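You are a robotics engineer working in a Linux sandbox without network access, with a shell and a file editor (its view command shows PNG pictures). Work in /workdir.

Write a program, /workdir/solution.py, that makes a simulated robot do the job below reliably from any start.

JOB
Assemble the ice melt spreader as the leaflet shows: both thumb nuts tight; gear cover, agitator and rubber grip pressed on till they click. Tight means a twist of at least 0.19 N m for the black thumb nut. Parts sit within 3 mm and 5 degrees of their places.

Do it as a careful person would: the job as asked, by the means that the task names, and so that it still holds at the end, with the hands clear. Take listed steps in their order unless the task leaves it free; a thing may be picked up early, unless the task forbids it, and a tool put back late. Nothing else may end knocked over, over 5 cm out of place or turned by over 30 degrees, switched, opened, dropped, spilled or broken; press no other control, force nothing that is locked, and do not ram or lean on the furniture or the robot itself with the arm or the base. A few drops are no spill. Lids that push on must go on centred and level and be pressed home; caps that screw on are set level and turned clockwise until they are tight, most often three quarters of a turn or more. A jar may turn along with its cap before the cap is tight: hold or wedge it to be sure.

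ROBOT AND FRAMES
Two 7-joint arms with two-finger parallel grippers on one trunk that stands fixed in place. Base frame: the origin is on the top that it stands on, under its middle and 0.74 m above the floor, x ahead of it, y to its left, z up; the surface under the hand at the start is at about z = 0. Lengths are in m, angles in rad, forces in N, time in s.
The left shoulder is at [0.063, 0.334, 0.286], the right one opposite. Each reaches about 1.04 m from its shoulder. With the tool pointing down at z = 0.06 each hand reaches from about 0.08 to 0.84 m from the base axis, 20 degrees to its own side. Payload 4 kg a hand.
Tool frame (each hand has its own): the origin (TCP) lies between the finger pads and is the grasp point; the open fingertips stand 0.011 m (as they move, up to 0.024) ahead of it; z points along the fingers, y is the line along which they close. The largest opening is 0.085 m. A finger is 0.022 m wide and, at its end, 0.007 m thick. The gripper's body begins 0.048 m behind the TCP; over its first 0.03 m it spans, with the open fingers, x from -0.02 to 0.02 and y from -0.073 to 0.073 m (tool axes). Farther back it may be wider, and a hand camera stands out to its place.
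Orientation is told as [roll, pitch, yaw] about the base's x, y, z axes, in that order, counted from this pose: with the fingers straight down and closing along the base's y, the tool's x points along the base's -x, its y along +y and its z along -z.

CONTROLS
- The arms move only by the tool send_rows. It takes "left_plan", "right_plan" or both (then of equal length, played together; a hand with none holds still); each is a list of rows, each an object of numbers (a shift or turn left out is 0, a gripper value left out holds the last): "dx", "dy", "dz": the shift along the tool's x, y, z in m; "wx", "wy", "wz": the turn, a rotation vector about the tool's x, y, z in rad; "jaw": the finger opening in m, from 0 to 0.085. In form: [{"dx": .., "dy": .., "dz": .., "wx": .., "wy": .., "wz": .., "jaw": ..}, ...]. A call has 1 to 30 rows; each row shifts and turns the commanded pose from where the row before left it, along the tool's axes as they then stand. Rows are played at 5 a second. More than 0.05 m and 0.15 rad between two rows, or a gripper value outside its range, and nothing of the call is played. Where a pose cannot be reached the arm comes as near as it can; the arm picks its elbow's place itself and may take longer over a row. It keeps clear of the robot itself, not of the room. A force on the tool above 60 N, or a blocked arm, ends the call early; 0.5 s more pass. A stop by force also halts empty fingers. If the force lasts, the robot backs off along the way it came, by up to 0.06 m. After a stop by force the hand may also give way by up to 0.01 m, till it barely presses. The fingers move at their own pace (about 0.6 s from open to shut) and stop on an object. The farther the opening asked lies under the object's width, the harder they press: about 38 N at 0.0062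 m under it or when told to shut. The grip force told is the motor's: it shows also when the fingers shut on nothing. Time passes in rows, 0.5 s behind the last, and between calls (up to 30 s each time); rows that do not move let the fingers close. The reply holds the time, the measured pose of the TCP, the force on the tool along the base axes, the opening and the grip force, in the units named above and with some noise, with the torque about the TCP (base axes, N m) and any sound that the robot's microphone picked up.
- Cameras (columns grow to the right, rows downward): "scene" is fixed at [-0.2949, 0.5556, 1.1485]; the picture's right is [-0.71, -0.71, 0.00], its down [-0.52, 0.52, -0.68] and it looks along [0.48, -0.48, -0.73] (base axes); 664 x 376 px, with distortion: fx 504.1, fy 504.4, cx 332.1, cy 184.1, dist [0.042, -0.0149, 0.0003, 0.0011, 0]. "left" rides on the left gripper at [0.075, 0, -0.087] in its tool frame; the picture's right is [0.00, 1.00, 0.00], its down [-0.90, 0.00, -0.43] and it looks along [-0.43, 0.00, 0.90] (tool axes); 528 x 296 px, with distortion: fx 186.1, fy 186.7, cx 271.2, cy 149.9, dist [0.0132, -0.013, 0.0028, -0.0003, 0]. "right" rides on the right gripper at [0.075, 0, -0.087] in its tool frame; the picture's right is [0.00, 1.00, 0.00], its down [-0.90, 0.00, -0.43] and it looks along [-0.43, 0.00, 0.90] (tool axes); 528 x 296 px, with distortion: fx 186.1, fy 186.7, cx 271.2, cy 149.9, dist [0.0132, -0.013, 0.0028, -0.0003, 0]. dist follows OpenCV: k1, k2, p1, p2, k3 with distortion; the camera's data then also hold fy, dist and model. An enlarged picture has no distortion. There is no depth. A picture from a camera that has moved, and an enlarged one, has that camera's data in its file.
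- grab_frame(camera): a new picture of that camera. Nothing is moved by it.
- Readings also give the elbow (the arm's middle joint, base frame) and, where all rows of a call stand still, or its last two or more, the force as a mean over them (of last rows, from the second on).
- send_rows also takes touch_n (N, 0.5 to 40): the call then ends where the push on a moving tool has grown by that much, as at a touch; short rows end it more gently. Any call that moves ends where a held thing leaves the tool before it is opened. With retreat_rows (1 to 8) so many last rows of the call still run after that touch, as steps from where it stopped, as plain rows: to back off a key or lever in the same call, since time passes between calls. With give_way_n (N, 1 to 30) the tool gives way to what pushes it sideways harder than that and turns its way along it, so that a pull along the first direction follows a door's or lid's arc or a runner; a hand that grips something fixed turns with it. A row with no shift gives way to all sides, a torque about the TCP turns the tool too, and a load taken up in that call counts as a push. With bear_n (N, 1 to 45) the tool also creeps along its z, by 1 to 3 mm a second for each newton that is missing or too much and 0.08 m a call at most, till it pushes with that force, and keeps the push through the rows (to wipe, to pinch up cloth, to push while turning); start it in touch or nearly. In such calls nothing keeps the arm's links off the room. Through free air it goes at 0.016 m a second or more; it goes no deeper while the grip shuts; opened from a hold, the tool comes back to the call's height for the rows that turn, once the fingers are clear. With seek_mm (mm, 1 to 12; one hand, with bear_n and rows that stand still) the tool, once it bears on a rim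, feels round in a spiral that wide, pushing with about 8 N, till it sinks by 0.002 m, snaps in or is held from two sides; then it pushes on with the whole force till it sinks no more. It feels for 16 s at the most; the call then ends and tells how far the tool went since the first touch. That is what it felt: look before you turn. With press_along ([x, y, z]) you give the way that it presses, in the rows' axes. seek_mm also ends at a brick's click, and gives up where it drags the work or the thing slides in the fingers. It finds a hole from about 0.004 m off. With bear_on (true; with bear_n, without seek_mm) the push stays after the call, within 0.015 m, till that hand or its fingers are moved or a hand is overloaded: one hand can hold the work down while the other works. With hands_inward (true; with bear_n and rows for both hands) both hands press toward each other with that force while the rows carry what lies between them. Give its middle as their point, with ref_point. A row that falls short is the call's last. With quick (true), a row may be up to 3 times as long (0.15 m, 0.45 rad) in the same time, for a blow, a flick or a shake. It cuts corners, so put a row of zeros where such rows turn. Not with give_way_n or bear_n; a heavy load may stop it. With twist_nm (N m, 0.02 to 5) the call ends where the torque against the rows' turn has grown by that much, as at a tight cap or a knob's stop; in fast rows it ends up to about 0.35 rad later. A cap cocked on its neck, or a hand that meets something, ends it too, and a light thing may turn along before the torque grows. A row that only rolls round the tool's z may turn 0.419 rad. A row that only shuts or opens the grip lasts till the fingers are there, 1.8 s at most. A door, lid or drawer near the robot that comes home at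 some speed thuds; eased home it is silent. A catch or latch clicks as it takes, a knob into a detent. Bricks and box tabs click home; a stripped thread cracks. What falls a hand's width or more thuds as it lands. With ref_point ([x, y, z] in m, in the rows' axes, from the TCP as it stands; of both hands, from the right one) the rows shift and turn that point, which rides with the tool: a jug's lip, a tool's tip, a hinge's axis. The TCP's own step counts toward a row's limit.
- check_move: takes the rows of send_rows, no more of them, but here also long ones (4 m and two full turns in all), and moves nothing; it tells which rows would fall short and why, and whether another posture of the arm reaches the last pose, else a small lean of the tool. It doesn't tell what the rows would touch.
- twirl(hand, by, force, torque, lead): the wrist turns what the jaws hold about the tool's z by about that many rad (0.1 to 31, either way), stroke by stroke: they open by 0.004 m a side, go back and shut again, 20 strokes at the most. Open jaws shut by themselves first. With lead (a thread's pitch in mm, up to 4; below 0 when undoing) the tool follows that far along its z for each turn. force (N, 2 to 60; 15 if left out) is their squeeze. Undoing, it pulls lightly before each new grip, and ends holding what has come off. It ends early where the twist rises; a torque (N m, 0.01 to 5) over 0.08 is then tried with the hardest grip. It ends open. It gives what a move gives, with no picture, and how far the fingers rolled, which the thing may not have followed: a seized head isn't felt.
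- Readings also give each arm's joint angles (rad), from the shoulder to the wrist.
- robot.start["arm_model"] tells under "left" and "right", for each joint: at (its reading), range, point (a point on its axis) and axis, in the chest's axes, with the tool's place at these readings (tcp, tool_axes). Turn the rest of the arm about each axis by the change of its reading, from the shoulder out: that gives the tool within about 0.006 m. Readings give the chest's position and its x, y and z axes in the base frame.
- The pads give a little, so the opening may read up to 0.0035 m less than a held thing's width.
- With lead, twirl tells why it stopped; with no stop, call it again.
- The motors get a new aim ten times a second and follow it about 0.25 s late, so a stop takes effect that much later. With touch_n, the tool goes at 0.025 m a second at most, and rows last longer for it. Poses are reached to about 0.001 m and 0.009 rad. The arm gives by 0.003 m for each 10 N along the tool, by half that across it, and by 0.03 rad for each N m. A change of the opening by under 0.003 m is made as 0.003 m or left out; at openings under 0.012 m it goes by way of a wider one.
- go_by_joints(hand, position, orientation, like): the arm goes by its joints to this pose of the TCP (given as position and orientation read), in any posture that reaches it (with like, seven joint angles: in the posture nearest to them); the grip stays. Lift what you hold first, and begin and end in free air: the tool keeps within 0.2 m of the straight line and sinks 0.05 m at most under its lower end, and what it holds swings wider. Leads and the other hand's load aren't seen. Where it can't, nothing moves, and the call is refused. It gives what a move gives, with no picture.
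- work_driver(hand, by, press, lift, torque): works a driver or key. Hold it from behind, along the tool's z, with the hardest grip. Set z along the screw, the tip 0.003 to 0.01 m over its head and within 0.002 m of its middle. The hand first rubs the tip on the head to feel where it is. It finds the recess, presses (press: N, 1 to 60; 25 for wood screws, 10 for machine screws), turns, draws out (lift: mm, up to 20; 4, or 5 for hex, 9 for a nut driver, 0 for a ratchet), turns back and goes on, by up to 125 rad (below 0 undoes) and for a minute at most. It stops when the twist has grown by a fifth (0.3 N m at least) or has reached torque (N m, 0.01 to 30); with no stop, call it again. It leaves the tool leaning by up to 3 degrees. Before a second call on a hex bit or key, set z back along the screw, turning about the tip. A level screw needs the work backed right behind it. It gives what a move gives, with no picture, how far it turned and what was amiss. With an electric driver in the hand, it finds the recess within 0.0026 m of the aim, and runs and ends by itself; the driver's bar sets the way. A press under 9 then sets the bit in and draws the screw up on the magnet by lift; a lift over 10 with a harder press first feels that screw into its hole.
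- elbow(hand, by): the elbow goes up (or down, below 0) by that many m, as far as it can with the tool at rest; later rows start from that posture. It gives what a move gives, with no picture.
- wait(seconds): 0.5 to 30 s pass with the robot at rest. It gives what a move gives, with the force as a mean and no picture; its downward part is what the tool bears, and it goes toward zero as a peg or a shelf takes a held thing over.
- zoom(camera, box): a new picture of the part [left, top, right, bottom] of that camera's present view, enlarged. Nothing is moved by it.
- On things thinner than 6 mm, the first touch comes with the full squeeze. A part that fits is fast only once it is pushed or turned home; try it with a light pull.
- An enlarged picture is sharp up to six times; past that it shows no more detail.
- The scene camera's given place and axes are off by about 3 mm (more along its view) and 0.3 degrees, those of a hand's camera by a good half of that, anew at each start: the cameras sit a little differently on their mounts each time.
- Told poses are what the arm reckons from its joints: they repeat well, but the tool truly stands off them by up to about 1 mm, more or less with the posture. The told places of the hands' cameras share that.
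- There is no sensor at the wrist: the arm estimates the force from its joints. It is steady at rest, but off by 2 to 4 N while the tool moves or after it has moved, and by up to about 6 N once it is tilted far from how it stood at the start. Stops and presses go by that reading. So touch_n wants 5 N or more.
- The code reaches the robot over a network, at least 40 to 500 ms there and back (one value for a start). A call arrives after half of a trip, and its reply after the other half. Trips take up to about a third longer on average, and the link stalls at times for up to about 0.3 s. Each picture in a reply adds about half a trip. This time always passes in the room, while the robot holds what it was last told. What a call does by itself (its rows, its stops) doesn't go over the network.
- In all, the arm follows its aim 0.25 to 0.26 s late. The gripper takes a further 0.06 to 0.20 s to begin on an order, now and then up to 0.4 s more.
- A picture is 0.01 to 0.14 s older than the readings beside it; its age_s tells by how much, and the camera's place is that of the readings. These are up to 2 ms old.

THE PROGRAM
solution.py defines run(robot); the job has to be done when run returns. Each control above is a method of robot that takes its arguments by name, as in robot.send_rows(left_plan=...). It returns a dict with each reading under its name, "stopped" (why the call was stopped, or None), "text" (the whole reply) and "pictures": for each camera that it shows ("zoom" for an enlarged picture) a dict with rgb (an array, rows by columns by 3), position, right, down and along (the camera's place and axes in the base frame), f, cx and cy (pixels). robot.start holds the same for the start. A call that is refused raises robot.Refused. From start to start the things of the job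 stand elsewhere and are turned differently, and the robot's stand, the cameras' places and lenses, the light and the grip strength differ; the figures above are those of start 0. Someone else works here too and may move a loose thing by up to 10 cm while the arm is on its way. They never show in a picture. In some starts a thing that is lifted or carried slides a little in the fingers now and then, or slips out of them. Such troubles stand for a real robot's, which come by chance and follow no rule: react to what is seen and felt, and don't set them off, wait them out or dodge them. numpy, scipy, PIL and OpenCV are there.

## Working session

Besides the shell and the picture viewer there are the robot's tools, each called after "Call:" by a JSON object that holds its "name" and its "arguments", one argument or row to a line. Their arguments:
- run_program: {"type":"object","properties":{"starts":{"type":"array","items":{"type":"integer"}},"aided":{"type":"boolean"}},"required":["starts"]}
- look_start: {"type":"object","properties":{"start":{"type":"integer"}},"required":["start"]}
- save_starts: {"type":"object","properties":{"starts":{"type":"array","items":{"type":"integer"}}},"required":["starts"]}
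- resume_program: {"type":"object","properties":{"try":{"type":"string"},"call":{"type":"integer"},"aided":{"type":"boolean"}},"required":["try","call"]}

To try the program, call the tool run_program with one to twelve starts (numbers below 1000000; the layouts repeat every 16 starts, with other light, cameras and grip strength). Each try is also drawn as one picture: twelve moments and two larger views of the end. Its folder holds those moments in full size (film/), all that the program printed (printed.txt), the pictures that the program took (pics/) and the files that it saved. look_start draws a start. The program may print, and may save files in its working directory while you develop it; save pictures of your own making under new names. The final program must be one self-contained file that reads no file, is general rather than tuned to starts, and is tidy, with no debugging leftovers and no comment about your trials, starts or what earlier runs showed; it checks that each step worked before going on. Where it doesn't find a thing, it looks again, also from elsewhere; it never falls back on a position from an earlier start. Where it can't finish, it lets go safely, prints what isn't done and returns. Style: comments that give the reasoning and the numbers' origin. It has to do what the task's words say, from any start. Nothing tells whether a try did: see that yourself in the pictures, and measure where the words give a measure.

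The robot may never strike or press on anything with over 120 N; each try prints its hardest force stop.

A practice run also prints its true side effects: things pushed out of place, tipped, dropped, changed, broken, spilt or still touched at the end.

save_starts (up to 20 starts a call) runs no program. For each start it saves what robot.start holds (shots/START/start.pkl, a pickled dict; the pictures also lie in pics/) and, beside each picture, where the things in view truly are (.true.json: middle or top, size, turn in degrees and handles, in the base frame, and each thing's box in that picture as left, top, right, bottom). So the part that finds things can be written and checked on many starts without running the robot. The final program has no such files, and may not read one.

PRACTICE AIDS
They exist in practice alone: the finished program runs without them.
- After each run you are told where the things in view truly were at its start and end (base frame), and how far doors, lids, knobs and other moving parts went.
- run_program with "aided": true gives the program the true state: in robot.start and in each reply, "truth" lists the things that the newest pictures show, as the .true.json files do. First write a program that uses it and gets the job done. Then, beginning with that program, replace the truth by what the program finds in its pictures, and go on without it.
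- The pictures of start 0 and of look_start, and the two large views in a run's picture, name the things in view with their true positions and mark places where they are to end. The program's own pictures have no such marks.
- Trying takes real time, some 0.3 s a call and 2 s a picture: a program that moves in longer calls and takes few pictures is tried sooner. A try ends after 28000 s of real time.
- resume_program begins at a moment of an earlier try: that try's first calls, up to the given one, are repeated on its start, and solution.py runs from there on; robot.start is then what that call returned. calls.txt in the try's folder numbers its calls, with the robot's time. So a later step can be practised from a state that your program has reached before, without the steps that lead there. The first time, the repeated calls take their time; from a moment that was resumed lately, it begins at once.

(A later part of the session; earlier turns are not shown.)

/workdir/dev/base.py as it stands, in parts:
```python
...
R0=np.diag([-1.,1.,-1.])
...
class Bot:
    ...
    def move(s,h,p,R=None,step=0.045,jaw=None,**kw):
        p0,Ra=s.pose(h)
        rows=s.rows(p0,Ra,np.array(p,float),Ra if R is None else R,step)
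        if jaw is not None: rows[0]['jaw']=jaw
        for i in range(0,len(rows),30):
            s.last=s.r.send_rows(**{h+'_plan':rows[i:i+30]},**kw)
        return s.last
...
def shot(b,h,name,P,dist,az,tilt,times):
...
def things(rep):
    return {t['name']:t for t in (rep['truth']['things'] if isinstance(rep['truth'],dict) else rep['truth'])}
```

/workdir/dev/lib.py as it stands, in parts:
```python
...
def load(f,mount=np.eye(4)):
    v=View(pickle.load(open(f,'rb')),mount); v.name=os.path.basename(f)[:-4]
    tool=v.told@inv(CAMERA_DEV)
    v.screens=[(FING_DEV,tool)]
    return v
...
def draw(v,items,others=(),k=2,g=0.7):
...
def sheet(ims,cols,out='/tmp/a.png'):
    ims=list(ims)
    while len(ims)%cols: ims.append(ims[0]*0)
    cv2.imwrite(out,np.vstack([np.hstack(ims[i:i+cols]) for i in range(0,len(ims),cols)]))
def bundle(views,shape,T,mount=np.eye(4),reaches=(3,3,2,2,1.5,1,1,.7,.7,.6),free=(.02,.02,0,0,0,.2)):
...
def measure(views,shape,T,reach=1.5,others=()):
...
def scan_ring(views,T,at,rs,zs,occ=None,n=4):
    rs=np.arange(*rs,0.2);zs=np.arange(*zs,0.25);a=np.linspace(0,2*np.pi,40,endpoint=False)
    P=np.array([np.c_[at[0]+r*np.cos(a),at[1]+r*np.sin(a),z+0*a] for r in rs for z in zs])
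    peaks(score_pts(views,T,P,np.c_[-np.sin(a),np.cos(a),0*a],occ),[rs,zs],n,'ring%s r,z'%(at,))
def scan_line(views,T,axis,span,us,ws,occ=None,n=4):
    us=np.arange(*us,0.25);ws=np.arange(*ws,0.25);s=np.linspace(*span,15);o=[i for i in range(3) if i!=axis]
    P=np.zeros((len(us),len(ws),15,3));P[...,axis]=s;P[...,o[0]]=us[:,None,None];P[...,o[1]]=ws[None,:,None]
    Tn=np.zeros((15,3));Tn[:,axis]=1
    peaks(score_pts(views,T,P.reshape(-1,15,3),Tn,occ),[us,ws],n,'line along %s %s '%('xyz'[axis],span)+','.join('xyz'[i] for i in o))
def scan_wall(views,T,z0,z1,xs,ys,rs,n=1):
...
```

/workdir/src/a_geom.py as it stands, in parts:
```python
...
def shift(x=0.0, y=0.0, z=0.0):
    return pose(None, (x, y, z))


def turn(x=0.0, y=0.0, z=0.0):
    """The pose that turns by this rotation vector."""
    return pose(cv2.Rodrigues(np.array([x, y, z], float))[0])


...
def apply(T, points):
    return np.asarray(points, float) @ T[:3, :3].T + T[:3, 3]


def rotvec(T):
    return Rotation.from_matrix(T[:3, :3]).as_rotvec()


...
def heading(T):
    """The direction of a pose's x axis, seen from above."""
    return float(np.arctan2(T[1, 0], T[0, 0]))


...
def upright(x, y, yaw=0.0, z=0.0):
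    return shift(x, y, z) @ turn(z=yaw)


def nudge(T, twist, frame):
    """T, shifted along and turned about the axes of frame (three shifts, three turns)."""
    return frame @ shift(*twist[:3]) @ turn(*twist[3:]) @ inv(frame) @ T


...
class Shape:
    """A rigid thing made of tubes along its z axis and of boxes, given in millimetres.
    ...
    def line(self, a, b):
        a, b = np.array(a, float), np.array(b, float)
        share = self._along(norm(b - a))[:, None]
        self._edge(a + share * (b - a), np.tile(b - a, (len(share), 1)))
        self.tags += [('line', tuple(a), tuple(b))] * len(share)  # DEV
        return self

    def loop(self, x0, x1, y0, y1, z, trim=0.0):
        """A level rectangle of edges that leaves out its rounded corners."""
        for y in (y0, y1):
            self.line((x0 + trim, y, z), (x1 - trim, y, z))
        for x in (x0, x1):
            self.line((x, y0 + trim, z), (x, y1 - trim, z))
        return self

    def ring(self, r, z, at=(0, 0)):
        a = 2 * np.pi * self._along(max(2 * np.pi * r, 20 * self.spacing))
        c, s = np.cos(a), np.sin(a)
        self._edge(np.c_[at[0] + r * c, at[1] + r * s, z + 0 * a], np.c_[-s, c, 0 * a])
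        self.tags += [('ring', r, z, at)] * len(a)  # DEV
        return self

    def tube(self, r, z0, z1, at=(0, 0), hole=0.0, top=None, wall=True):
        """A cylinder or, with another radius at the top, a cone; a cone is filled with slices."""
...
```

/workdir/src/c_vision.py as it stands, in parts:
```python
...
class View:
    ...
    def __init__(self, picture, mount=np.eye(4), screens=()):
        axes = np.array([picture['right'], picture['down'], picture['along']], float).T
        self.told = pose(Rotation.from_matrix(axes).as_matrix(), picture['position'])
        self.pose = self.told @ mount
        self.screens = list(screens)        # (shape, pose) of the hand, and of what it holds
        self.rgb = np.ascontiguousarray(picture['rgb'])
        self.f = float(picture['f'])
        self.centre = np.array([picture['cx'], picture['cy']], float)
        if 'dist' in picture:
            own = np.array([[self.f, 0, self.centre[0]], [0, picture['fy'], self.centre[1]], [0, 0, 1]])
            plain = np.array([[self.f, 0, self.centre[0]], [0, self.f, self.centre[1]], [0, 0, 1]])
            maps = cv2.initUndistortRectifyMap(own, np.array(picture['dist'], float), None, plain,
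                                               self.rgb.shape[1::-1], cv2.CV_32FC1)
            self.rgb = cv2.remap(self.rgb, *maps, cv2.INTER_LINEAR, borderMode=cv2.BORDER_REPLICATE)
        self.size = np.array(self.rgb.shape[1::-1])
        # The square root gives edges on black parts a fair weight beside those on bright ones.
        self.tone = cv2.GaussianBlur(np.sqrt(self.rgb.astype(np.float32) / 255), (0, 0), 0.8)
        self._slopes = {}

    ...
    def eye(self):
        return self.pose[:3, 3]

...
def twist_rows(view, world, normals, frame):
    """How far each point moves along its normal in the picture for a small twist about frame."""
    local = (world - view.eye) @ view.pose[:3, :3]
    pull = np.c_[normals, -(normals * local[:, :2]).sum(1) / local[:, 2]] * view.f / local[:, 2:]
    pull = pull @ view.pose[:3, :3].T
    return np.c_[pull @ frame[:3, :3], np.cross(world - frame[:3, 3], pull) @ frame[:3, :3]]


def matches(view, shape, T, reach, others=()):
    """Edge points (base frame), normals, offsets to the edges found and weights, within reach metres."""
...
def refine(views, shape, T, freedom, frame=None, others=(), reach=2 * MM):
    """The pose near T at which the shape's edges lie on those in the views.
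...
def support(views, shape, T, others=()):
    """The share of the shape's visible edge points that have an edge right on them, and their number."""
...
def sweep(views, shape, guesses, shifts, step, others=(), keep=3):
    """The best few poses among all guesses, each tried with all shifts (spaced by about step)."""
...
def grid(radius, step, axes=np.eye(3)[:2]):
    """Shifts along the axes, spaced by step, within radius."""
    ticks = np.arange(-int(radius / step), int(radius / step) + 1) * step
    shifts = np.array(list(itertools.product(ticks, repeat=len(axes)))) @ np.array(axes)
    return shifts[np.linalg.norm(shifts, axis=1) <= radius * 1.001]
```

```bash
cd /workdir; cat > src/b_parts.py <<'EOF'


# ---------------------------------------------------------------- the parts
POSTS = [(-52, -40), (-52, 40), (52, -40), (52, 40)]
STUDS = [(-52, -40), (52, 40)]
GRIP_POST = (-104, 0)


def body_shape():
    s = Shape(2.5)
    s.box(-63, 71, -49, 49, 1, 21).box(-123, -63, -18, 18, 1, 21)
    for at in POSTS:
        s.tube(5.8, 50, 110, at).tube(6.5, 21, 50, at, wall=False).ring(5.8, 110, at)
        if at in STUDS:
            s.tube(4, 110, 121, at).ring(3.1, 122, at)
        else:
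            s.tube(3.8, 110, 116.5, at).ring(3.8, 116.4, at)
    s.tube(8.8, 30, 109, GRIP_POST).ring(7, 111.3, GRIP_POST)
    for y in (-1, 1):
        s.box(-26, 40, 27 * y, 31 * y, 21, 56).box(35.5, 40, 4.5 * y, 31 * y, 21, 56)
        s.box(65.3, 70.4, 4.5 * y, 10 * y, 21, 56).loop(65.3, 70.4, 4.6 * y, 10 * y, 56)
        s.line((35.4, 7 * y, 55.8), (35.4, 26 * y, 55.8)).line((39.8, 7 * y, 55.8), (39.8, 30 * y, 55.8))
        s.line((-22, 27 * y, 55.8), (35, 27 * y, 55.8)).line((-26, 31 * y, 55.4), (39, 31 * y, 55.4))
    s.box(-26, -22.5, -31, 31, 21, 56).box(35.5, 40, -5, 5, 21, 46).box(65.3, 70.4, -5, 5, 21, 46)
    s.line((-22.5, -26, 55.8), (-22.5, 26, 55.8)).line((-26.2, -30, 55.8), (-26.2, 30, 55.8))
    s.tube(7.8, 21, 35, hole=4.6, wall=False).ring(7.8, 35).ring(5.3, 35)
    return s
EOF
cat > dev/t1.py <<'EOF'
exec(open('/workdir/dev/lib.py').read())
V=[load(f) for f in sorted(glob.glob('/workdir/runs/006_start16/body_??.pkl')+glob.glob('/workdir/runs/006_start16/gb_??.pkl'))]
S=body_shape()
T,m=pickle.load(open('/tmp/mL.pkl','rb'))
T,m=bundle(V,S,T,reaches=(3,2,2,1.5,1,1,1,1,.7,.7))
print(T[:3,3],heading(T)/DEG,m[:3,3]*1000,rotvec(m)/DEG,support(V,S,T))
for i in range(11):
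  for v in (V[i],V[i+11]):
    t=refine([v],S,T,(.003,.003,0,0,0,.02)); print(v.name,np.round((t[:2,3]-T[:2,3])/MM,2),'%.2f'%((heading(t)-heading(T))/DEG),'%.2f'%support([v],S,t)[0],end=' | ')
  print()
pickle.dump((T,m),open('/tmp/mL.pkl','wb'))
def views(n,m): return [load(f,m) for f in sorted(glob.glob('/workdir/runs/00[56]_start16/'+n+'_?.pkl'))]
def centre(V,T,r,z):
    s=Shape(1).ring(r,z)
    T=sweep(V,s,[T],grid(.005,.0005),.0005)[0]
    return refine(V,s,T,(.003,.003,0,0,0,0))
print('spinner');V=views('spinner_disc',m);T=centre(V,upright(.167,.142),44,2);print(T[:2,3]);scan_ring(V,T,(0,0),(40,46),(-2,8));scan_ring(V,T,(0,0),(3,13),(0,26),n=5)
print('flow');V=views('flow_disc',m);T=centre(V,upright(.347,-.012),25,2);print(T[:2,3]);scan_ring(V,T,(0,0),(22,27),(-2,8));scan_ring(V,T,(0,0),(3,13),(0,26),n=5)
print('deck');V=views('hopper_deck',m);T=centre(V,upright(.501,.118,27*DEG),26,17);print(T[:2,3]);scan_ring(V,T,(0,0),(20,30),(0,20),n=5);scan_ring(V,T,(0,0),(3,7),(-1,8))
for at in [(52,40),(40,52),(-40,52),(0,15),(15,0)]: scan_ring(V,T,at,(3,7),(-1,8),n=2)
print('cover');V=views('gear_cover',m);T=centre(V,upright(.242,.029,12*DEG)@shift(-.007),10,36);print(T[:2,3],apply(inv(T),[.242,.029,0]));scan_ring(V,T,(0,0),(3,13),(20,40),n=5)
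for sg in (1,-1): scan_line(V,T,0,(-20,32),sorted((sg*30,sg*38)),(-2,30),n=3)
scan_line(V,T,1,(-25,25),(-34,-24),(-2,30),n=3);scan_line(V,T,1,(-25,25),(38,48),(-2,30),n=3)
print('agit');V=views('agitator',m);T=centre(V,upright(.432,-.142,-160*DEG),8,18);print(T[:2,3]);scan_ring(V,T,(0,0),(6,11),(-1,22),n=5)
scan_line(V,T,0,(11,20),(-4,4),(-1,14),n=4);scan_line(V,T,0,(-20,-11),(-4,4),(-1,14),n=4)
print('spindle');V=views('gear_spindle',m);scan_wall(V,upright(.467,-.07),40,110,(-4,4),(-4,4),(3,5))
EOF
python3 dev/t1.py
```

```text
[ 0.30957193 -0.22201429  0.        ] -91.50625348556969 [-3.26359344  0.3291615   1.54449372] [ 0.01471335  0.34510732 -0.61171573] (np.float64(0.8308643985023604), 12286)
body_00 [-0.01  0.13] -0.12 0.89 | gb_00 [-0.03  0.22] -0.09 0.85 | 
body_01 [-0.26 -0.1 ] -0.03 0.86 | gb_01 [0.07 0.03] 0.02 0.77 | 
body_02 [-0.2  -0.35] -0.09 0.86 | gb_02 [0.12 0.14] 0.12 0.87 | 
body_03 [-0.45 -0.13] -0.06 0.87 | gb_03 [ 0.27 -0.04] -0.08 0.86 | 
body_04 [-0.43  0.16] -0.04 0.91 | gb_04 [ 0.1  -0.01] -0.01 0.88 | 
body_05 [-0.98  0.16] -0.09 0.84 | gb_05 [-0.38 -0.22] -0.15 0.82 | 
body_06 [-0.07  0.4 ] -0.06 0.90 | gb_06 [0.22 0.15] -0.09 0.92 | 
body_07 [-0.1   0.24] -0.09 0.87 | gb_07 [ 0.12 -0.12] 0.00 0.95 | 
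body_08 [-0.44  0.04] -0.11 0.83 | gb_08 [-0.14 -0.23] -0.08 0.89 | 
body_09 [0.12 0.74] 0.04 0.85 | gb_09 [0.1  0.14] 0.13 0.89 | 
body_10 [0.07 0.15] 0.05 0.84 | gb_10 [ 0.1  -0.25] 0.14 0.90 | 
spinner
[0.16792703 0.14163433]
ring(0, 0) r,z 44.2,1.5 :0.69
ring(0, 0) r,z 4.4,20.8 :0.69 | 9.8,20.5 :0.44 | 5.4,11.0 :0.35 | 7.4,15.0 :0.34 | 10.2,4.0 :0.32
flow
[ 0.34816433 -0.01226857]
ring(0, 0) r,z 25.2,2.2 :0.63 | 22.0,4.5 :0.15 | 22.0,-0.5 :0.12
ring(0, 0) r,z 4.4,18.0 :0.59 | 8.2,18.2 :0.48 | 4.6,20.2 :0.44 | 4.4,14.0 :0.30 | 8.8,3.0 :0.29
deck
[0.5019932  0.11831742]
ring(0, 0) r,z 26.2,15.8 :0.69 | 28.4,15.2 :0.55 | 28.0,2.8 :0.50 | 25.8,4.5 :0.43 | 29.8,4.8 :0.41
ring(0, 0) r,z 4.8,4.0 :0.46 | 5.0,1.0 :0.37 | 3.2,1.2 :0.33
ring(52, 40) r,z 4.6,3.2 :0.58 | 4.8,-1.0 :0.30
ring(40, 52) r,z 3.0,2.5 :0.13 | 3.0,-1.0 :0.10
ring(-40, 52) r,z 3.0,3.8 :0.11 | 3.0,1.0 :0.11
ring(0, 15) r,z 4.0,4.5 :0.29 | 4.4,1.0 :0.22
ring(15, 0) r,z 6.8,7.8 :0.11 | 6.8,-0.2 :0.10
cover
[0.23557406 0.02793629] [ 0.00650668 -0.00029556  0.        ]
ring(0, 0) r,z 4.8,35.2 :0.64 | 11.2,26.5 :0.37 | 10.8,35.2 :0.36 | 5.4,23.5 :0.34 | 3.0,38.5 :0.29
line along x (-20, 32) y,z 36.8,8.0 :0.57 | 33.5,25.2 :0.52 | 35.0,3.2 :0.48
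line along x (-20, 32) y,z -34.8,25.2 :0.77 | -38.0,7.0 :0.22 | -37.8,8.5 :0.22
line along y (-25, 25) x,z -32.0,5.0 :0.51 | -28.5,25.2 :0.50 | -34.0,8.8 :0.45
line along y (-25, 25) x,z 44.2,24.2 :0.69 | 46.8,21.8 :0.64 | 47.8,6.2 :0.26
agit
[ 0.43297994 -0.14117704]
ring(0, 0) r,z 8.2,17.0 :0.54 | 8.6,0.8 :0.35 | 8.4,8.8 :0.30 | 8.4,6.5 :0.27 | 8.6,4.0 :0.24
line along x (11, 20) y,z 1.8,6.8 :0.77 | -1.2,0.8 :0.76 | -1.0,6.8 :0.62 | 2.0,4.2 :0.61
line along x (-20, -11) y,z 1.5,6.8 :0.65 | -1.5,0.5 :0.63 | -1.2,6.5 :0.51 | -0.8,9.0 :0.47
spindle
wall z 40..110 x,y,r 1.2,0.2,3.8 :0.64
```

```bash
cd /workdir; sed -i "s/self.centre = np.array(\[picture\['cx'\], picture\['cy'\]\], float)/self.centre = np.array([picture['cx'], picture['cy']], float) - 0.5     # told from a pixel's corner/" src/c_vision.py
cat >> src/b_parts.py <<'EOF'


def spindle_shape():
    """Its origin is the lower end of the shaft."""
    s = Shape(2.0).tube(3.9, 18, 116).tube(3.9, 0, 10).ring(3.2, 117)
    return s.tube(11, 10, 18, wall=False)


def cover_shape():
    """Its origin lies under the boss, on the lower rim; the slot for the crank is on +x."""
    s = Shape(2.0).box(-28.5, 44, -34, 34, 24, 26).loop(-28.5, 44, -34, 34, 26, 2).loop(-28.5, 44, -34, 34, 0, 2)
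    s.box(-28.5, -26.5, -34, 34, 0, 26).box(42, 44, -34, 34, 0, 26).box(-28.5, 44, 32, 34, 0, 26).box(-28.5, 44, -34, -32, 0, 26)
    for x, y in itertools.product((-28.3, 43.8), (-33.8, 33.8)):
        s.line((x, y, 1), (x, y, 25))
    return s.tube(11, 26, 36, hole=4.5).ring(10.8, 36).ring(4.8, 36)


def spinner_shape():
    s = Shape(2.0).tube(44, 0, 2.5, wall=False).ring(44, 2)
    s.tube(10, 2.5, 22, hole=4.3).ring(9.8, 22).ring(4.4, 22)
    s.box(-43.5, 43.5, -1, 1, 2, 10).box(-1, 1, -43.5, 43.5, 2, 10)
    for a, b in itertools.product((-1, 1), (-1, 1)):
        s.line((12 * a, b, 10), (43 * a, b, 10)).line((b, 12 * a, 10), (b, 43 * a, 10))
    return s


def deck_shape():
    s = Shape(2.5).box(-62, 62, -50, 50, 0, 4).loop(-62, 62, -50, 50, 3.5, 8)
    s.tube(28.4, 4, 17, hole=26).ring(28.4, 16.6).ring(26.1, 16.8).ring(4.8, 4)
    for at in POSTS:
        s.ring(4.6, 4, at)
    return s


def nut_shape():
    return Shape(1.0).tube(12.2, 0, 15, hole=4).ring(12.4, 15).ring(4.4, 15).ring(12.4, 0)


def flow_disc_shape():
    s = Shape(1.5).tube(25, 0, 3, wall=False).ring(25, 2.8).tube(8.3, 3, 19, hole=4.3).ring(8.2, 19).ring(4.4, 19)
    return s.ring(5, 3, (17, 0)).ring(5, 3, (-17, 0))


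def agitator_shape():
    s = Shape(1.0).tube(8.5, 0, 18).ring(8.2, 18).ring(8.5, 0.5).box(-22, 22, -1.5, 1.5, 0.5, 7.5)
    for a, b in itertools.product((-1, 1), (-1.5, 1.5)):
        s.line((10 * a, b, 7.5), (21.5 * a, b, 7.5)).line((10 * a, b, 0.5), (21.5 * a, b, 0.5))
    return s


def grip_shape():
    """Its origin is the middle of the open end."""
    return Shape(2.0).tube(14.5, 0, 84, hole=9).tube(14.5, 84, 90, top=11.5).ring(14.5, 0).ring(9.3, 0).ring(11.5, 90)


def hopper_shape():
    s = Shape(3.0).tube(31.5, 0, 16, hole=29).tube(31.5, 16, 55, hole=29, top=62).tube(62, 55, 80, hole=59)
    return s.ring(62, 80).ring(59, 80).ring(62, 55).ring(31.5, 0).ring(29, 0)


def sieve_shape():
    s = Shape(3.0).tube(58, 0, 3, hole=53, wall=False).ring(58, 3).ring(53, 3).tube(8, 0, 24).ring(8, 24)
    return s
EOF
cat >> dev/lib.py <<'EOF'
def bundle2(groups,mount,reaches=(2,2,1.5,1,1,1,.7,.7,.7)):
    """groups: list of [views, shape, T, freedom]"""
    n=len(groups); m=np.r_[mount[:3,3],rotvec(mount)]/np.r_[[.003]*3,[.005]*3]
    for r in reaches:
        A=np.eye(6*n+6);b=np.r_[np.zeros(6*n),-m]
        for k,(V,S,T,fr) in enumerate(groups):
            for v in V:
                v.pose=v.told@mount
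                w,nn,o,wt=matches(v,S,T,r*MM)
                if not len(w): continue
                wt=wt*min(1,150/len(w))
                J=np.zeros((len(w),6*n+6));J[:,6*k:6*k+6]=twist_rows(v,w,nn,shift(*T[:3,3]))*fr;J[:,-6:]=-twist_rows(v,w,nn,v.pose)*np.r_[[.003]*3,[.005]*3]
                A+=J.T@(J*wt[:,None]); b+=J.T@(o*wt)
        d=np.linalg.solve(A,b); m+=d[-6:]
        for k,g in enumerate(groups): g[2]=nudge(g[2],d[6*k:6*k+6]*g[3],shift(*g[2][:3,3]))
        mount=mount@shift(*d[-6:-3]*.003)@turn(*d[-3:]*.005)
    for g in groups:
        for v in g[0]: v.pose=v.told@mount
    return mount
EOF
cat > dev/t1.py <<'EOF'
exec(open('/workdir/dev/lib.py').read())
V=[load(f) for f in sorted(glob.glob('/workdir/runs/006_start16/body_??.pkl')+glob.glob('/workdir/runs/006_start16/gb_??.pkl'))]
T,m=pickle.load(open('/tmp/mL.pkl','rb'))
def views(n,m): return [load(f,m) for f in sorted(glob.glob('/workdir/runs/00[56]_start16/'+n+'_?.pkl'))]
F=np.array((.003,.003,0,0,0,.05))
G=[[V,body_shape(),T,F+(0,0,.003,0,0,0)],[views('spinner_disc',m),spinner_shape(),upright(.168,.1416,95*DEG),F],[views('flow_disc',m),flow_disc_shape(),upright(.348,-.0123,70*DEG),F],
[views('hopper_deck',m),deck_shape(),upright(.502,.1183,27*DEG),F],[views('gear_cover',m),cover_shape(),upright(.2356,.0279,12*DEG),F],[views('agitator',m),agitator_shape(),upright(.433,-.1412,-160*DEG),F],[views('gear_spindle',m),spindle_shape(),upright(.468,-.07,0,.005),F]]
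m=bundle2(G,m); print(m[:3,3]*1000,rotvec(m)/DEG)
for V,S,T,F in G: print(np.round(T[:3,3]/MM,1),'%.1f'%(heading(T)/DEG),'%.2f'%support(V,S,T)[0])
for V,S,T,F in G[1:]: print('--');measure(V,S,T,1.5)
pickle.dump(([g[2] for g in G],m),open('/tmp/mL2.pkl','wb'))
sheet([draw(g[0][i],[(g[1],g[2])],k=1.3)[:,100:-100] for i in (0,3) for g in G[1:]],4)
EOF
python3 dev/t1.py | cut -c1-90 | grep -v "^line.*ok 0.[789]"
```

```text
[-1.4989991   0.55600088  1.62877852] [ 0.0824552  -0.02660708 -0.06919709]
[ 3.094e+02 -2.220e+02  3.000e-01] -92.1 0.82
[167.9 142.1   0. ] 94.9 0.72
[348.2 -11.7   0. ] 70.1 0.86
[502.3 118.8   0. ] 27.1 0.67
[235.9  27.9   0. ] 12.5 0.78
[ 432.9 -141.     0. ] -160.2 0.76
[468.7 -69.2   5. ] 0.0 0.77
--
ring (44) (2) (0,0) d -0.0 0.1 0.4 -0.1 n 674 ok 0.67
ring (9.8) (22) (0,0) d -0.0 0.1 -0.2 0.1 n 150 ok 0.60
ring (4.4) (22) (0,0) d 0.0 0.3 0.0 -0.1 n 100 ok 0.68
line (-12,-1,10) (-43,-1,10) d -0.0 -0.1 0.5 n 71 ok 0.63
line (-12,1,10) (-43,1,10) d -0.0 0.1 0.6 n 72 ok 0.64
line (12,-1,10) (43,-1,10) d 0.0 -0.1 0.3 n 75 ok 0.67
line (12,1,10) (43,1,10) d 0.0 0.1 0.5 n 75 ok 0.69
wall (10) (2.5) (22) (0,0) d 0.0 0.1 0.0 0.1 n 69 ok 0.57
--
ring (25) (2.8) (0,0) d 0.0 -0.1 -0.1 0.2 n 496 ok 0.63
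ring (8.2) (19) (0,0) d 0.0 0.1 -0.2 0.1 n 170 ok 0.59
ring (4.4) (19) (0,0) d 0.0 -0.0 -0.1 0.1 n 100 ok 0.60
ring (5) (3) (17,0) d 0.0 -0.2 -0.1 -0.2 n 95 ok 0.41
ring (5) (3) (-17,0) d 0.1 -0.1 0.1 -0.1 n 94 ok 0.63
wall (8.3) (3) (19) (0,0) d -0.2 -0.2 -0.0 0.0 n 80 ok 0.65
--
ring (28.4) (16.6) (0,0) d 0.1 0.1 0.2 0.3 n 355 ok 0.71
ring (26.1) (16.8) (0,0) d -0.1 0.2 -0.0 -0.1 n 325 ok 0.81
ring (4.8) (4) (0,0) d -0.0 0.1 0.2 0.0 n 100 ok 0.79
ring (4.6) (4) (-52,-40) d 0.2 0.0 0.1 -0.0 n 100 ok 0.77
ring (4.6) (4) (-52,40) d 0.1 -0.0 0.2 -0.0 n 100 ok 0.71
ring (4.6) (4) (52,-40) d -0.0 0.1 0.3 -0.1 n 100 ok 0.83
ring (4.6) (4) (52,40) d -0.0 -0.0 0.3 -0.2 n 100 ok 0.81
wall (28.4) (4) (17) (0,0) d -0.1 -0.2 -0.0 0.1 n 40 ok 0.68
--
line (44,-32,26) (44,32,26) d 0.0 0.0 -0.7 n 160 ok 0.54
ring (10.8) (36) (0,0) d 0.3 0.1 -0.3 -0.0 n 165 ok 0.67
ring (4.8) (36) (0,0) d 0.0 0.1 -0.2 0.0 n 100 ok 0.60
line (-28.5,-32,0) (-28.5,32,0) d 0.7 -0.0 -2.2 n 96 ok 1.00
line (-28.3,-33.8,1) (-28.3,-33.8,25) d -0.5 -0.2 -0.0 n 36 ok 0.67
wall (11) (26) (36) (0,0) d 0.3 -0.2 -0.0 -0.2 n 40 ok 0.65
line (43.8,-33.8,1) (43.8,-33.8,25) d -0.2 -0.2 0.0 n 13 ok 1.00
line (-26.5,-34,0) (42,-34,0) d 0.0 -0.1 0.0 n 34 ok 1.00
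--
ring (8.2) (18) (0,0) d -0.1 0.1 -0.4 -0.1 n 255 ok 0.42
line (-10,-1.5,7.5) (-21.5,-1.5,7.5) d -0.0 0.0 -0.4 n 52 ok 0.67
line (-10,1.5,0.5) (-21.5,1.5,0.5) d 0.0 -0.0 0.7 n 16 ok 1.00
line (10,1.5,7.5) (21.5,1.5,7.5) d -0.0 0.0 -0.5 n 55 ok 1.00
ring (8.5) (0.5) (0,0) d -0.6 0.4 -0.4 -0.2 n 97 ok 0.79
wall (8.5) (0) (18) (0,0) d -0.3 0.4 0.0 -0.1 n 133 ok 0.44
--
ring (3.2) (117) (0,0) d -0.1 -0.1 0.0 -0.1 n 82 ok 0.65
wall (3.9) (18) (116) (0,0) d 0.1 0.0 -0.0 0.0 n 468 ok 0.79
wall (3.9) (0) (10) (0,0) d -0.0 -0.0 -0.0 -0.3 n 2 ok 1.00
```

View /tmp/a.png

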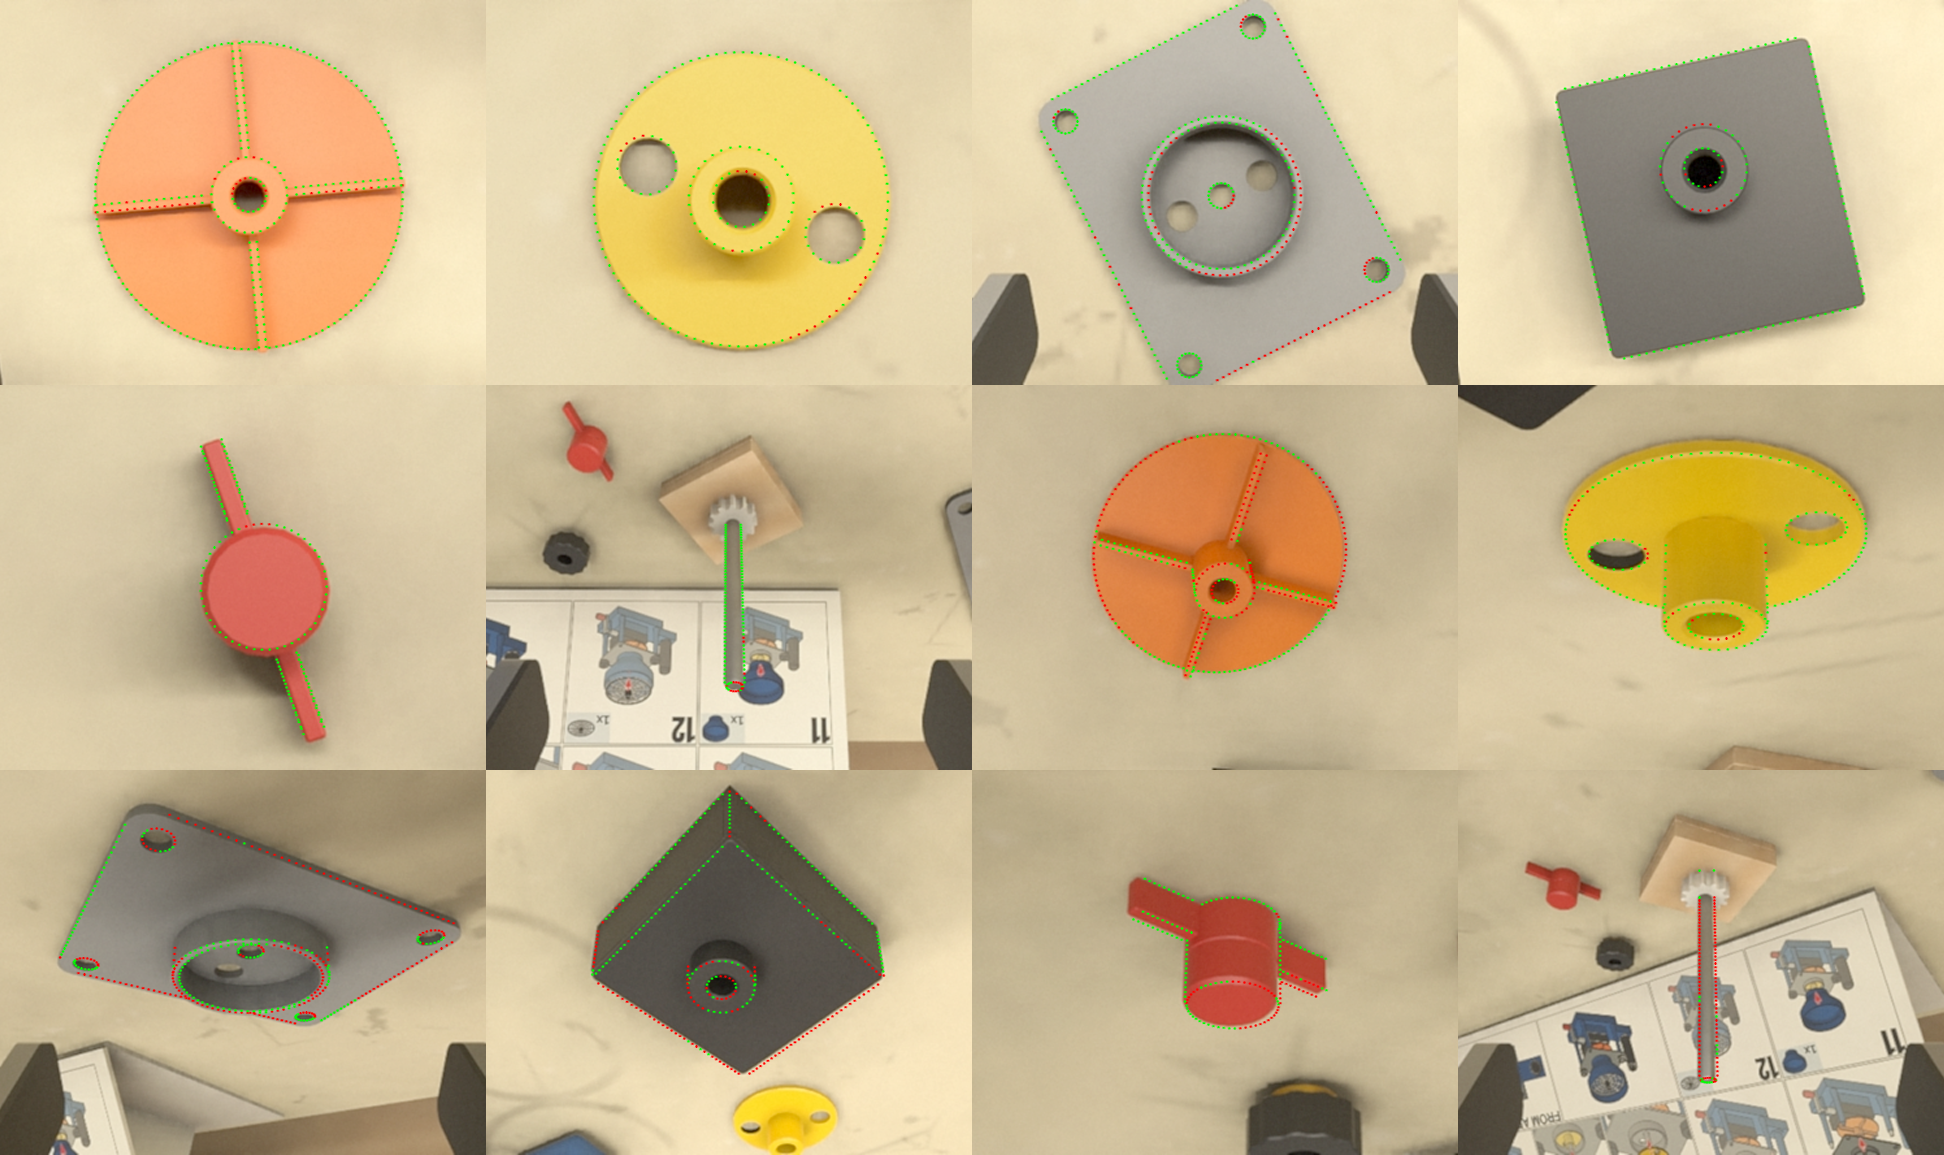

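```bash
cd /workdir; cat >> src/b_parts.py <<'EOF'


def crank_shape():
    """z runs along the axle from the gear's outer face, x along the arm to the knob."""
    s = Shape(1.5).tube(19, 0, 6, wall=False).tube(4, 6, 64).tube(6.5, 28, 48)
    s.box(-5, 40, -5, 5, 62, 66).tube(7.5, 69, 88, (36, 0))
    for y in (-5, 5):
        s.line((-4, y, 66), (28, y, 66))
    return s
EOF
cat > dev/t1.py <<'EOF'
exec(open('/workdir/dev/lib.py').read())
def views(n,m): return [load(f,m) for f in sorted(glob.glob('/workdir/runs/00[56]_start16/'+n+'_?.pkl'))]
m=np.eye(4)
F=np.array((.003,.003,0,0,0,0))
G=[[views('lump_sieve',m),sieve_shape(),upright(.305,-.511),F],[views('hopper',m),Shape(3).ring(62,80).ring(59,80),upright(.523,-.592),F],[views('nut',m),nut_shape(),upright(.502,-.167),F]]
for g in G: g[2]=sweep(g[0],g[1],[g[2]],grid(.005,.0005),.0005)[0]
m=bundle2(G,m); print(m[:3,3]*1000,rotvec(m)/DEG)
for V,S,T,F in G: print(np.round(T[:3,3]/MM,1),'%.2f'%support(V,S,T)[0])
V,S,T,F=G[0];scan_ring(V,T,(0,0),(50,60),(-2,8));scan_ring(V,T,(0,0),(10,48),(-1,6),n=8);scan_ring(V,T,(0,0),(5,11),(10,27),n=2)
V,S,T,F=G[1];scan_ring(V,T,(0,0),(50,65),(45,84),n=7);scan_ring(V,T,(0,0),(22,37),(-2,28),n=7)
V,S,T,F=G[2];measure(V,S,T)
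V=views('gear_crank',m); S=crank_shape()
T=upright(.263,-.377,137*DEG,.025)@turn(y=(90-21)*DEG)@shift(-.0115,0,-.046)
for r in (4,3,2): T=refine(V,S,T,(.003,.003,.003,.05,.05,.05),reach=r*MM)
print(T.round(4)); measure(V,S,T,2)
pickle.dump((T,m),open('/tmp/mR.pkl','wb'))
ims=[draw(V[i],[(S,T)],k=1.5)[:,100:-100] for i in (0,2,5)]
Ts,m=pickle.load(open('/tmp/mL2.pkl','rb'))
V=views('rubber_grip',m); S=grip_shape()
for sg in (1,-1):
    T=upright(.216,-.149,-89*DEG,.015)@turn(y=sg*90*DEG)@shift(0,0,-.045)
    T=refine(V,S,T,(.003,.003,.001,0,0,.05),reach=3*MM); print(sg,support(V,S,T),T[:3,3])
    if sg==1: measure(V,S,T,2); ims+=[draw(V[i],[(S,T)],k=1.5)[:,100:-100] for i in (0,2,3)]
sheet(ims,3)
EOF
python3 dev/t1.py | cut -c1-150
```

```text
[-1.30719833e+00  2.91287965e-03 -4.45455540e+00] [-0.12166048  0.28180937 -0.10749947]
[ 305.2 -512.     0. ] 0.86
[ 523.2 -593.3    0. ] 0.85
[ 502.2 -167.7    0. ] 0.90
ring(0, 0) r,z 58.4,2.0 :0.85 | 52.6,1.5 :0.71
ring(0, 0) r,z 43.2,1.5 :0.70 | 40.6,1.2 :0.67 | 42.0,4.2 :0.66 | 32.2,1.5 :0.65 | 42.2,-1.0 :0.64 | 29.6,1.5 :0.57 | 21.0,1.2 :0.52 | 18.8,1.2 :0.39
ring(0, 0) r,z 7.6,23.5 :0.39 | 10.8,26.8 :0.22
ring(0, 0) r,z 62.0,79.8 :0.72 | 59.0,80.2 :0.70 | 56.8,46.0 :0.40 | 62.2,54.8 :0.40 | 54.0,48.2 :0.37 | 64.8,59.0 :0.30 | 51.8,83.8 :0.30
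ring(0, 0) r,z 31.4,-1.5 :0.44 | 29.2,15.5 :0.37 | 28.0,5.5 :0.37 | 29.6,1.5 :0.36 | 24.2,20.2 :0.25 | 36.8,6.5 :0.23 | 35.6,4.8 :0.23
ring (12.4) (15) (0,0) d 0.1 0.1 -0.2 0.1 n 154 ok 0.38
ring (4.4) (15) (0,0) d -0.2 -0.2 0.0 -0.1 n 54 ok 0.65
ring (12.4) (0) (0,0) d 0.1 -0.2 -0.1 -0.4 n 44 ok 0.52
wall (12.2) (0) (15) (0,0) d -0.2 0.3 0.0 0.4 n 30 ok 0.80
[[-0.2616 -0.6865 -0.6784  0.2962]
 [ 0.2405 -0.7271  0.6431 -0.4091]
 [-0.9347  0.0051  0.3554  0.0205]
 [ 0.      0.      0.      1.    ]]
line (-4,-5,66) (28,-5,66) d -0.0 -0.2 -0.3 n 104 ok 0.62
line (-4,5,66) (28,5,66) d -0.0 0.3 -0.1 n 120 ok 0.68
wall (4) (6) (64) (0,0) d 0.3 0.0 0.0 -0.0 n 240 ok 0.54
wall (6.5) (28) (48) (0,0) d 0.3 -0.1 0.0 0.4 n 156 ok 0.89
wall (7.5) (69) (88) (36,0) d 0.1 -0.0 0.0 0.1 n 144 ok 0.87
1 (np.float64(0.7281672816728167), 813) [ 0.21588538 -0.10430397  0.01500034]
ring (14.5) (0) (0,0) d -0.2 -0.0 0.0 -0.2 n 178 ok 0.56
ring (11.5) (90) (0,0) d 0.1 0.1 -0.5 0.4 n 101 ok 0.67
wall (14.5) (0) (84) (0,0) d 0.0 0.0 0.0 0.0 n 420 ok 0.66
wall (14.5) (84) (90) (0,0) d 0.0 -0.3 0.2 0.4 n 30 ok 0.43
ring (9.3) (0) (0,0) d 0.0 0.1 -0.2 0.8 n 84 ok 0.38
-1 (np.float64(0.6373333333333333), 750) [ 0.21767861 -0.19366112  0.01495737]
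```

View /tmp/a.png

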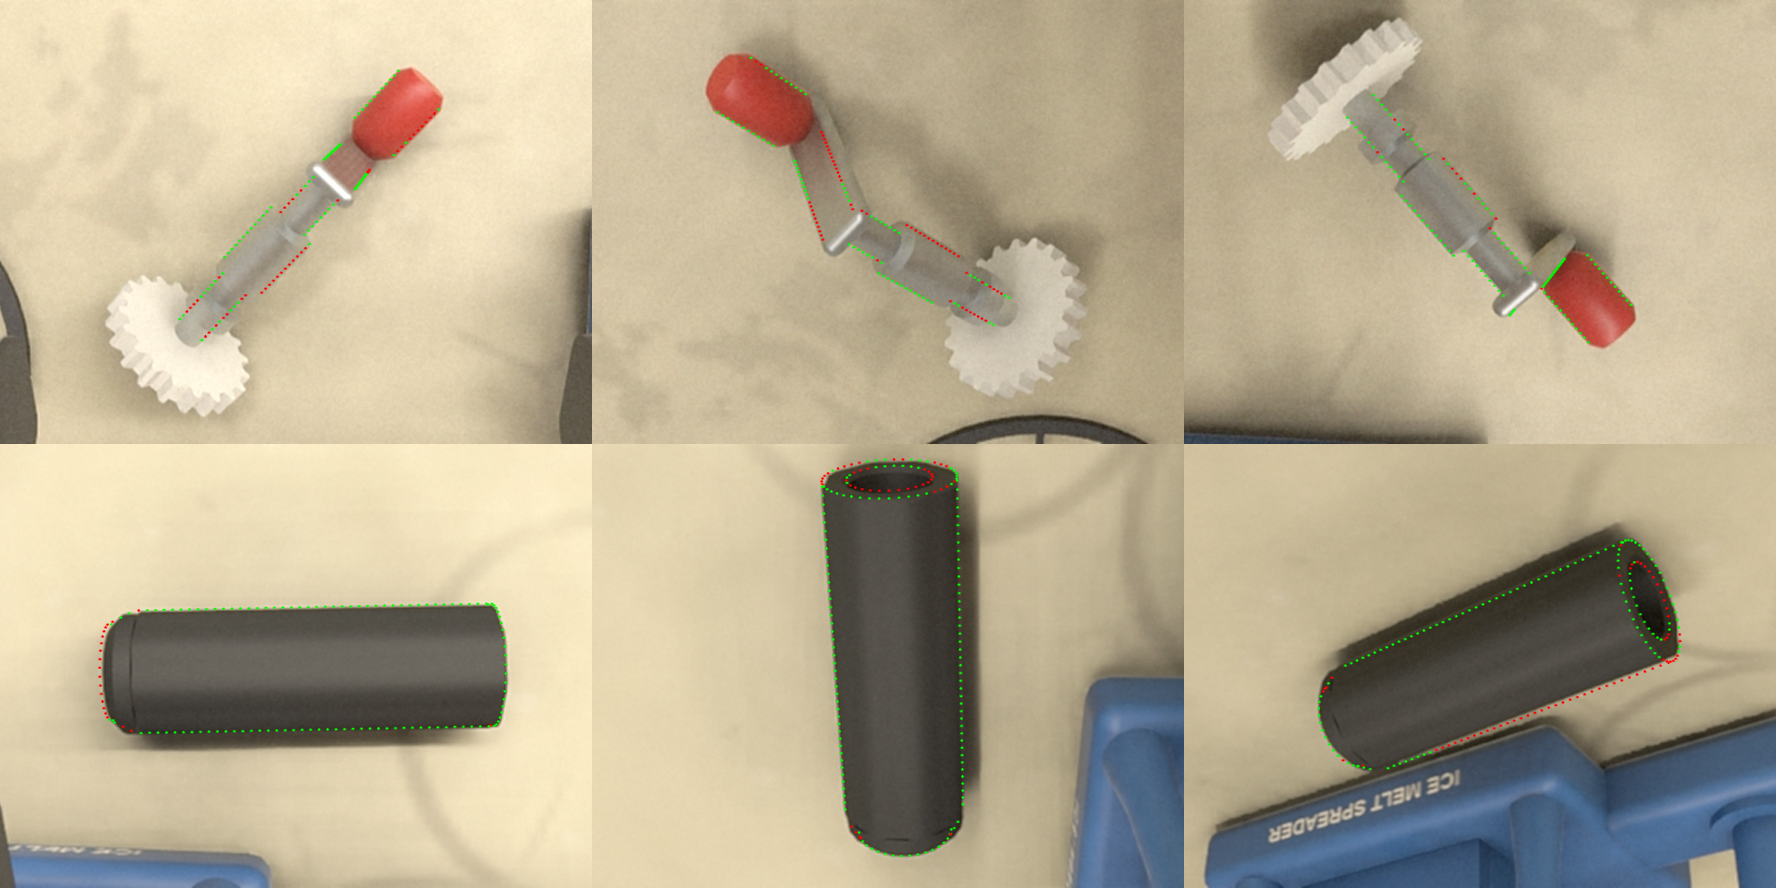

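```bash
cd /workdir; cat > dev/t1.py <<'EOF'
exec(open('/workdir/dev/lib.py').read())
import json
def views(n,m): return [load(f,m) for f in sorted(glob.glob('/workdir/runs/00[56]_start16/'+n+'_?.pkl'))]
T,m=pickle.load(open('/tmp/mR.pkl','rb'))
V=views('gear_crank',m); S=crank_shape()
scan_ring(V,T,(0,0),(5,9),(8,56),n=7)
scan_ring(V,T,(0,0),(16,23),(-4,10),n=4)
scan_ring(V,T,(36,0),(3,9),(62,96),n=6)
scan_line(V,T,1,(-4,4),(-9,-2),(58,70),n=3)
scan_line(V,T,0,(5,25),(3,8),(58,70),n=3)
for s in range(16):
    for t in json.load(open(f'shots/{s}/pics/000_scene.true.json'))['things']+json.load(open(f'shots/{s}/pics/000_right.true.json'))['things']:
        if t['name']=='gear crank': print(s,t['tilt'],t['foot_top_z'],end='; ');break
EOF
python3 dev/t1.py | cut -c1-450
cat dev/base.py > solution.py; cat >> solution.py <<'EOF'
def run(robot):
    b=Bot(robot)
    T=things(robot.start)
    b.move('left',[0.3,0.45,0.35],R0)
    P=np.array(T['gear crank']['centre']); print(T['gear crank'])
    for i,(az,tilt) in enumerate([(0,0.1),(-0.9,0.6),(0.0,0.8),(0.9,0.6)]):
        shot(b,'right','crank_%d'%i,P,0.25,az,tilt,3.2)
EOF
```

```text
ring(0, 0) r,z 6.8,46.8 :0.33 | 7.0,19.0 :0.28 | 6.6,8.8 :0.22 | 6.8,13.8 :0.21 | 6.0,25.8 :0.19 | 5.2,12.0 :0.18 | 7.0,38.2 :0.16
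ring(0, 0) r,z 21.0,4.8 :0.30 | 21.2,-0.5 :0.25 | 18.6,5.0 :0.24 | 21.0,8.8 :0.16
ring(36, 0) r,z 5.6,91.0 :0.47 | 4.8,66.2 :0.33 | 5.6,63.0 :0.20 | 3.8,62.0 :0.19 | 3.2,62.0 :0.19 | 3.0,85.8 :0.18
line along y (-4, 4) x,z -5.2,63.5 :0.84 | -6.8,65.0 :0.83 | -3.2,64.0 :0.83
line along x (5, 25) y,z 5.5,66.0 :0.62 | 7.0,60.0 :0.34 | 7.8,61.5 :0.31
0 21 [-0.022, 0.071]; 1 0 [0.006, 0.071]; 2 21 [-0.022, 0.071]; 3 21 [-0.022, 0.071]; 4 24 [-0.025, 0.075]; 5 21 [-0.022, 0.071]; 6 24 [-0.025, 0.075]; 7 21 [-0.022, 0.071]; 8 0 [0.006, 0.071]; 9 21 [-0.022, 0.071]; 10 21 [-0.022, 0.071]; 11 0 [0.006, 0.071]; 12 21 [-0.022, 0.071]; 13 21 [-0.022, 0.071]; 14 21 [-0.022, 0.071]; 15 21 [-0.022, 0.071]; 
```

Call:
{"name": "run_program", "arguments": {
  "starts": [4,1],
  "aided": true
}}

```text
start 4: the program ran to its end; ended at 20 s after 19 calls; force stops 0; side effects: none; picture: runs/007_start4/film.png
truly, at the start (base frame, m): spreader body middle [0.238, -0.208, 0.061], turned -72.0 degrees; gear spindle middle [0.33, -0.027, 0.064], turned -62.0 degrees; gear crank middle [0.302, -0.45, 0.025], turned -95.0 degrees; spinner disc middle [0.184, 0.219, 0.011], turned -11.0 degrees; hopper deck middle [0.561, 0.274, 0.009], turned 30.0 degrees; flow disc middle [0.428, -0.103, 0.01], turned 106.0 degrees; hopper middle [0.551, -0.564, 0.04], turned -131.0 degrees; lump sieve middle [0.073, -0.501, 0.012], turned -97.0 degrees; gear cover middle [0.16, 0.045, 0.018], turned 141.0 degrees; black thumb nut middle [0.287, 0.097, 0.008], turned 122.0 degrees; black thumb nut middle [0.196, -0.06, 0.008], turned -76.0 degrees; rubber grip middle [0.179, -0.372, 0.015], turned -7.0 degrees; crank rest middle [0.46, -0.297, 0.027], turned -90.0 degrees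; spreader leaflet middle [0.618, -0.143, 0.133], turned -86.0 degrees; spindle holder middle [0.33, -0.027, 0.008], turned -62.0 degrees
truly, at the end (base frame, m): spreader body middle [0.238, -0.208, 0.061], turned -72.0 degrees; gear spindle middle [0.33, -0.027, 0.064], turned -62.0 degrees; gear crank middle [0.302, -0.45, 0.025], turned -95.0 degrees; spinner disc middle [0.184, 0.219, 0.011], turned -11.0 degrees; hopper deck middle [0.561, 0.274, 0.009], turned 30.0 degrees; flow disc middle [0.428, -0.103, 0.01], turned 106.0 degrees; hopper middle [0.551, -0.564, 0.04], turned -131.0 degrees; lump sieve middle [0.073, -0.501, 0.012], turned -97.0 degrees; gear cover middle [0.16, 0.045, 0.018], turned 141.0 degrees; black thumb nut middle [0.287, 0.097, 0.008], turned 122.0 degrees; black thumb nut middle [0.196, -0.06, 0.008], turned -76.0 degrees; agitator middle [0.045, -0.157, 0.009], turned -93.0 degrees; rubber grip middle [0.179, -0.372, 0.015], turned -7.0 degrees; crank rest middle [0.46, -0.297, 0.027], turned -90.0 degrees
{'name': 'gear crank', 'centre': [0.302, -0.45, 0.025], 'size': [0.092, 0.041, 0.064], 'yaw': -95.0, 'tilt': 24, 'foot_top_z': [-0.025, 0.075]}

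start 1: the program ran to its end; ended at 18 s after 20 calls; force stops 0; side effects: none; picture: runs/007_start1/film.png
truly, at the start (base frame, m): spreader body middle [0.43, -0.114, 0.061], turned 8.0 degrees; gear spindle middle [0.377, 0.18, 0.064], turned -91.0 degrees; gear crank middle [0.511, -0.264, 0.038], turned -86.0 degrees; spinner disc middle [0.336, 0.417, 0.011], turned -147.0 degrees; hopper deck middle [0.522, 0.261, 0.009], turned -8.0 degrees; flow disc middle [0.397, 0.038, 0.01], turned -37.0 degrees; hopper middle [0.571, -0.444, 0.04], turned -81.0 degrees; lump sieve middle [0.304, -0.509, 0.012], turned -154.0 degrees; gear cover middle [0.163, -0.013, 0.018], turned -54.0 degrees; black thumb nut middle [0.306, -0.009, 0.008], turned -158.0 degrees; black thumb nut middle [0.142, 0.163, 0.008], turned -104.0 degrees; agitator middle [0.222, -0.186, 0.009], turned 98.0 degrees; rubber grip middle [0.383, -0.334, 0.015], turned 41.0 degrees; crank rest middle [0.51, -0.251, 0.027], turned -86.0 degrees; spreader leaflet middle [0.666, -0.036, 0.133], turned -91.0 degrees; spindle holder middle [0.377, 0.18, 0.008], turned -91.0 degrees
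truly, at the end (base frame, m): spreader body middle [0.43, -0.114, 0.061], turned 8.0 degrees; gear spindle middle [0.377, 0.18, 0.064], turned -91.0 degrees; gear crank middle [0.511, -0.264, 0.038], turned -86.0 degrees; spinner disc middle [0.336, 0.417, 0.011], turned -147.0 degrees; hopper deck middle [0.522, 0.261, 0.009], turned -8.0 degrees; flow disc middle [0.397, 0.038, 0.01], turned -37.0 degrees; hopper middle [0.571, -0.444, 0.04], turned -81.0 degrees; lump sieve middle [0.304, -0.509, 0.012], turned -154.0 degrees; gear cover middle [0.163, -0.013, 0.018], turned -54.0 degrees; black thumb nut middle [0.306, -0.009, 0.008], turned -158.0 degrees; black thumb nut middle [0.142, 0.163, 0.008], turned -104.0 degrees; agitator middle [0.222, -0.186, 0.009], turned 98.0 degrees; rubber grip middle [0.383, -0.334, 0.015], turned 41.0 degrees; crank rest middle [0.51, -0.251, 0.027], turned -86.0 degrees; spreader leaflet middle [0.666, -0.036, 0.133], turned -91.0 degrees; spindle holder middle [0.377, 0.18, 0.008], turned -91.0 degrees
{'name': 'gear crank', 'centre': [0.511, -0.264, 0.038], 'size': [0.092, 0.041, 0.064], 'yaw': -86.0, 'tilt': 0, 'foot_top_z': [0.006, 0.071]}
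```

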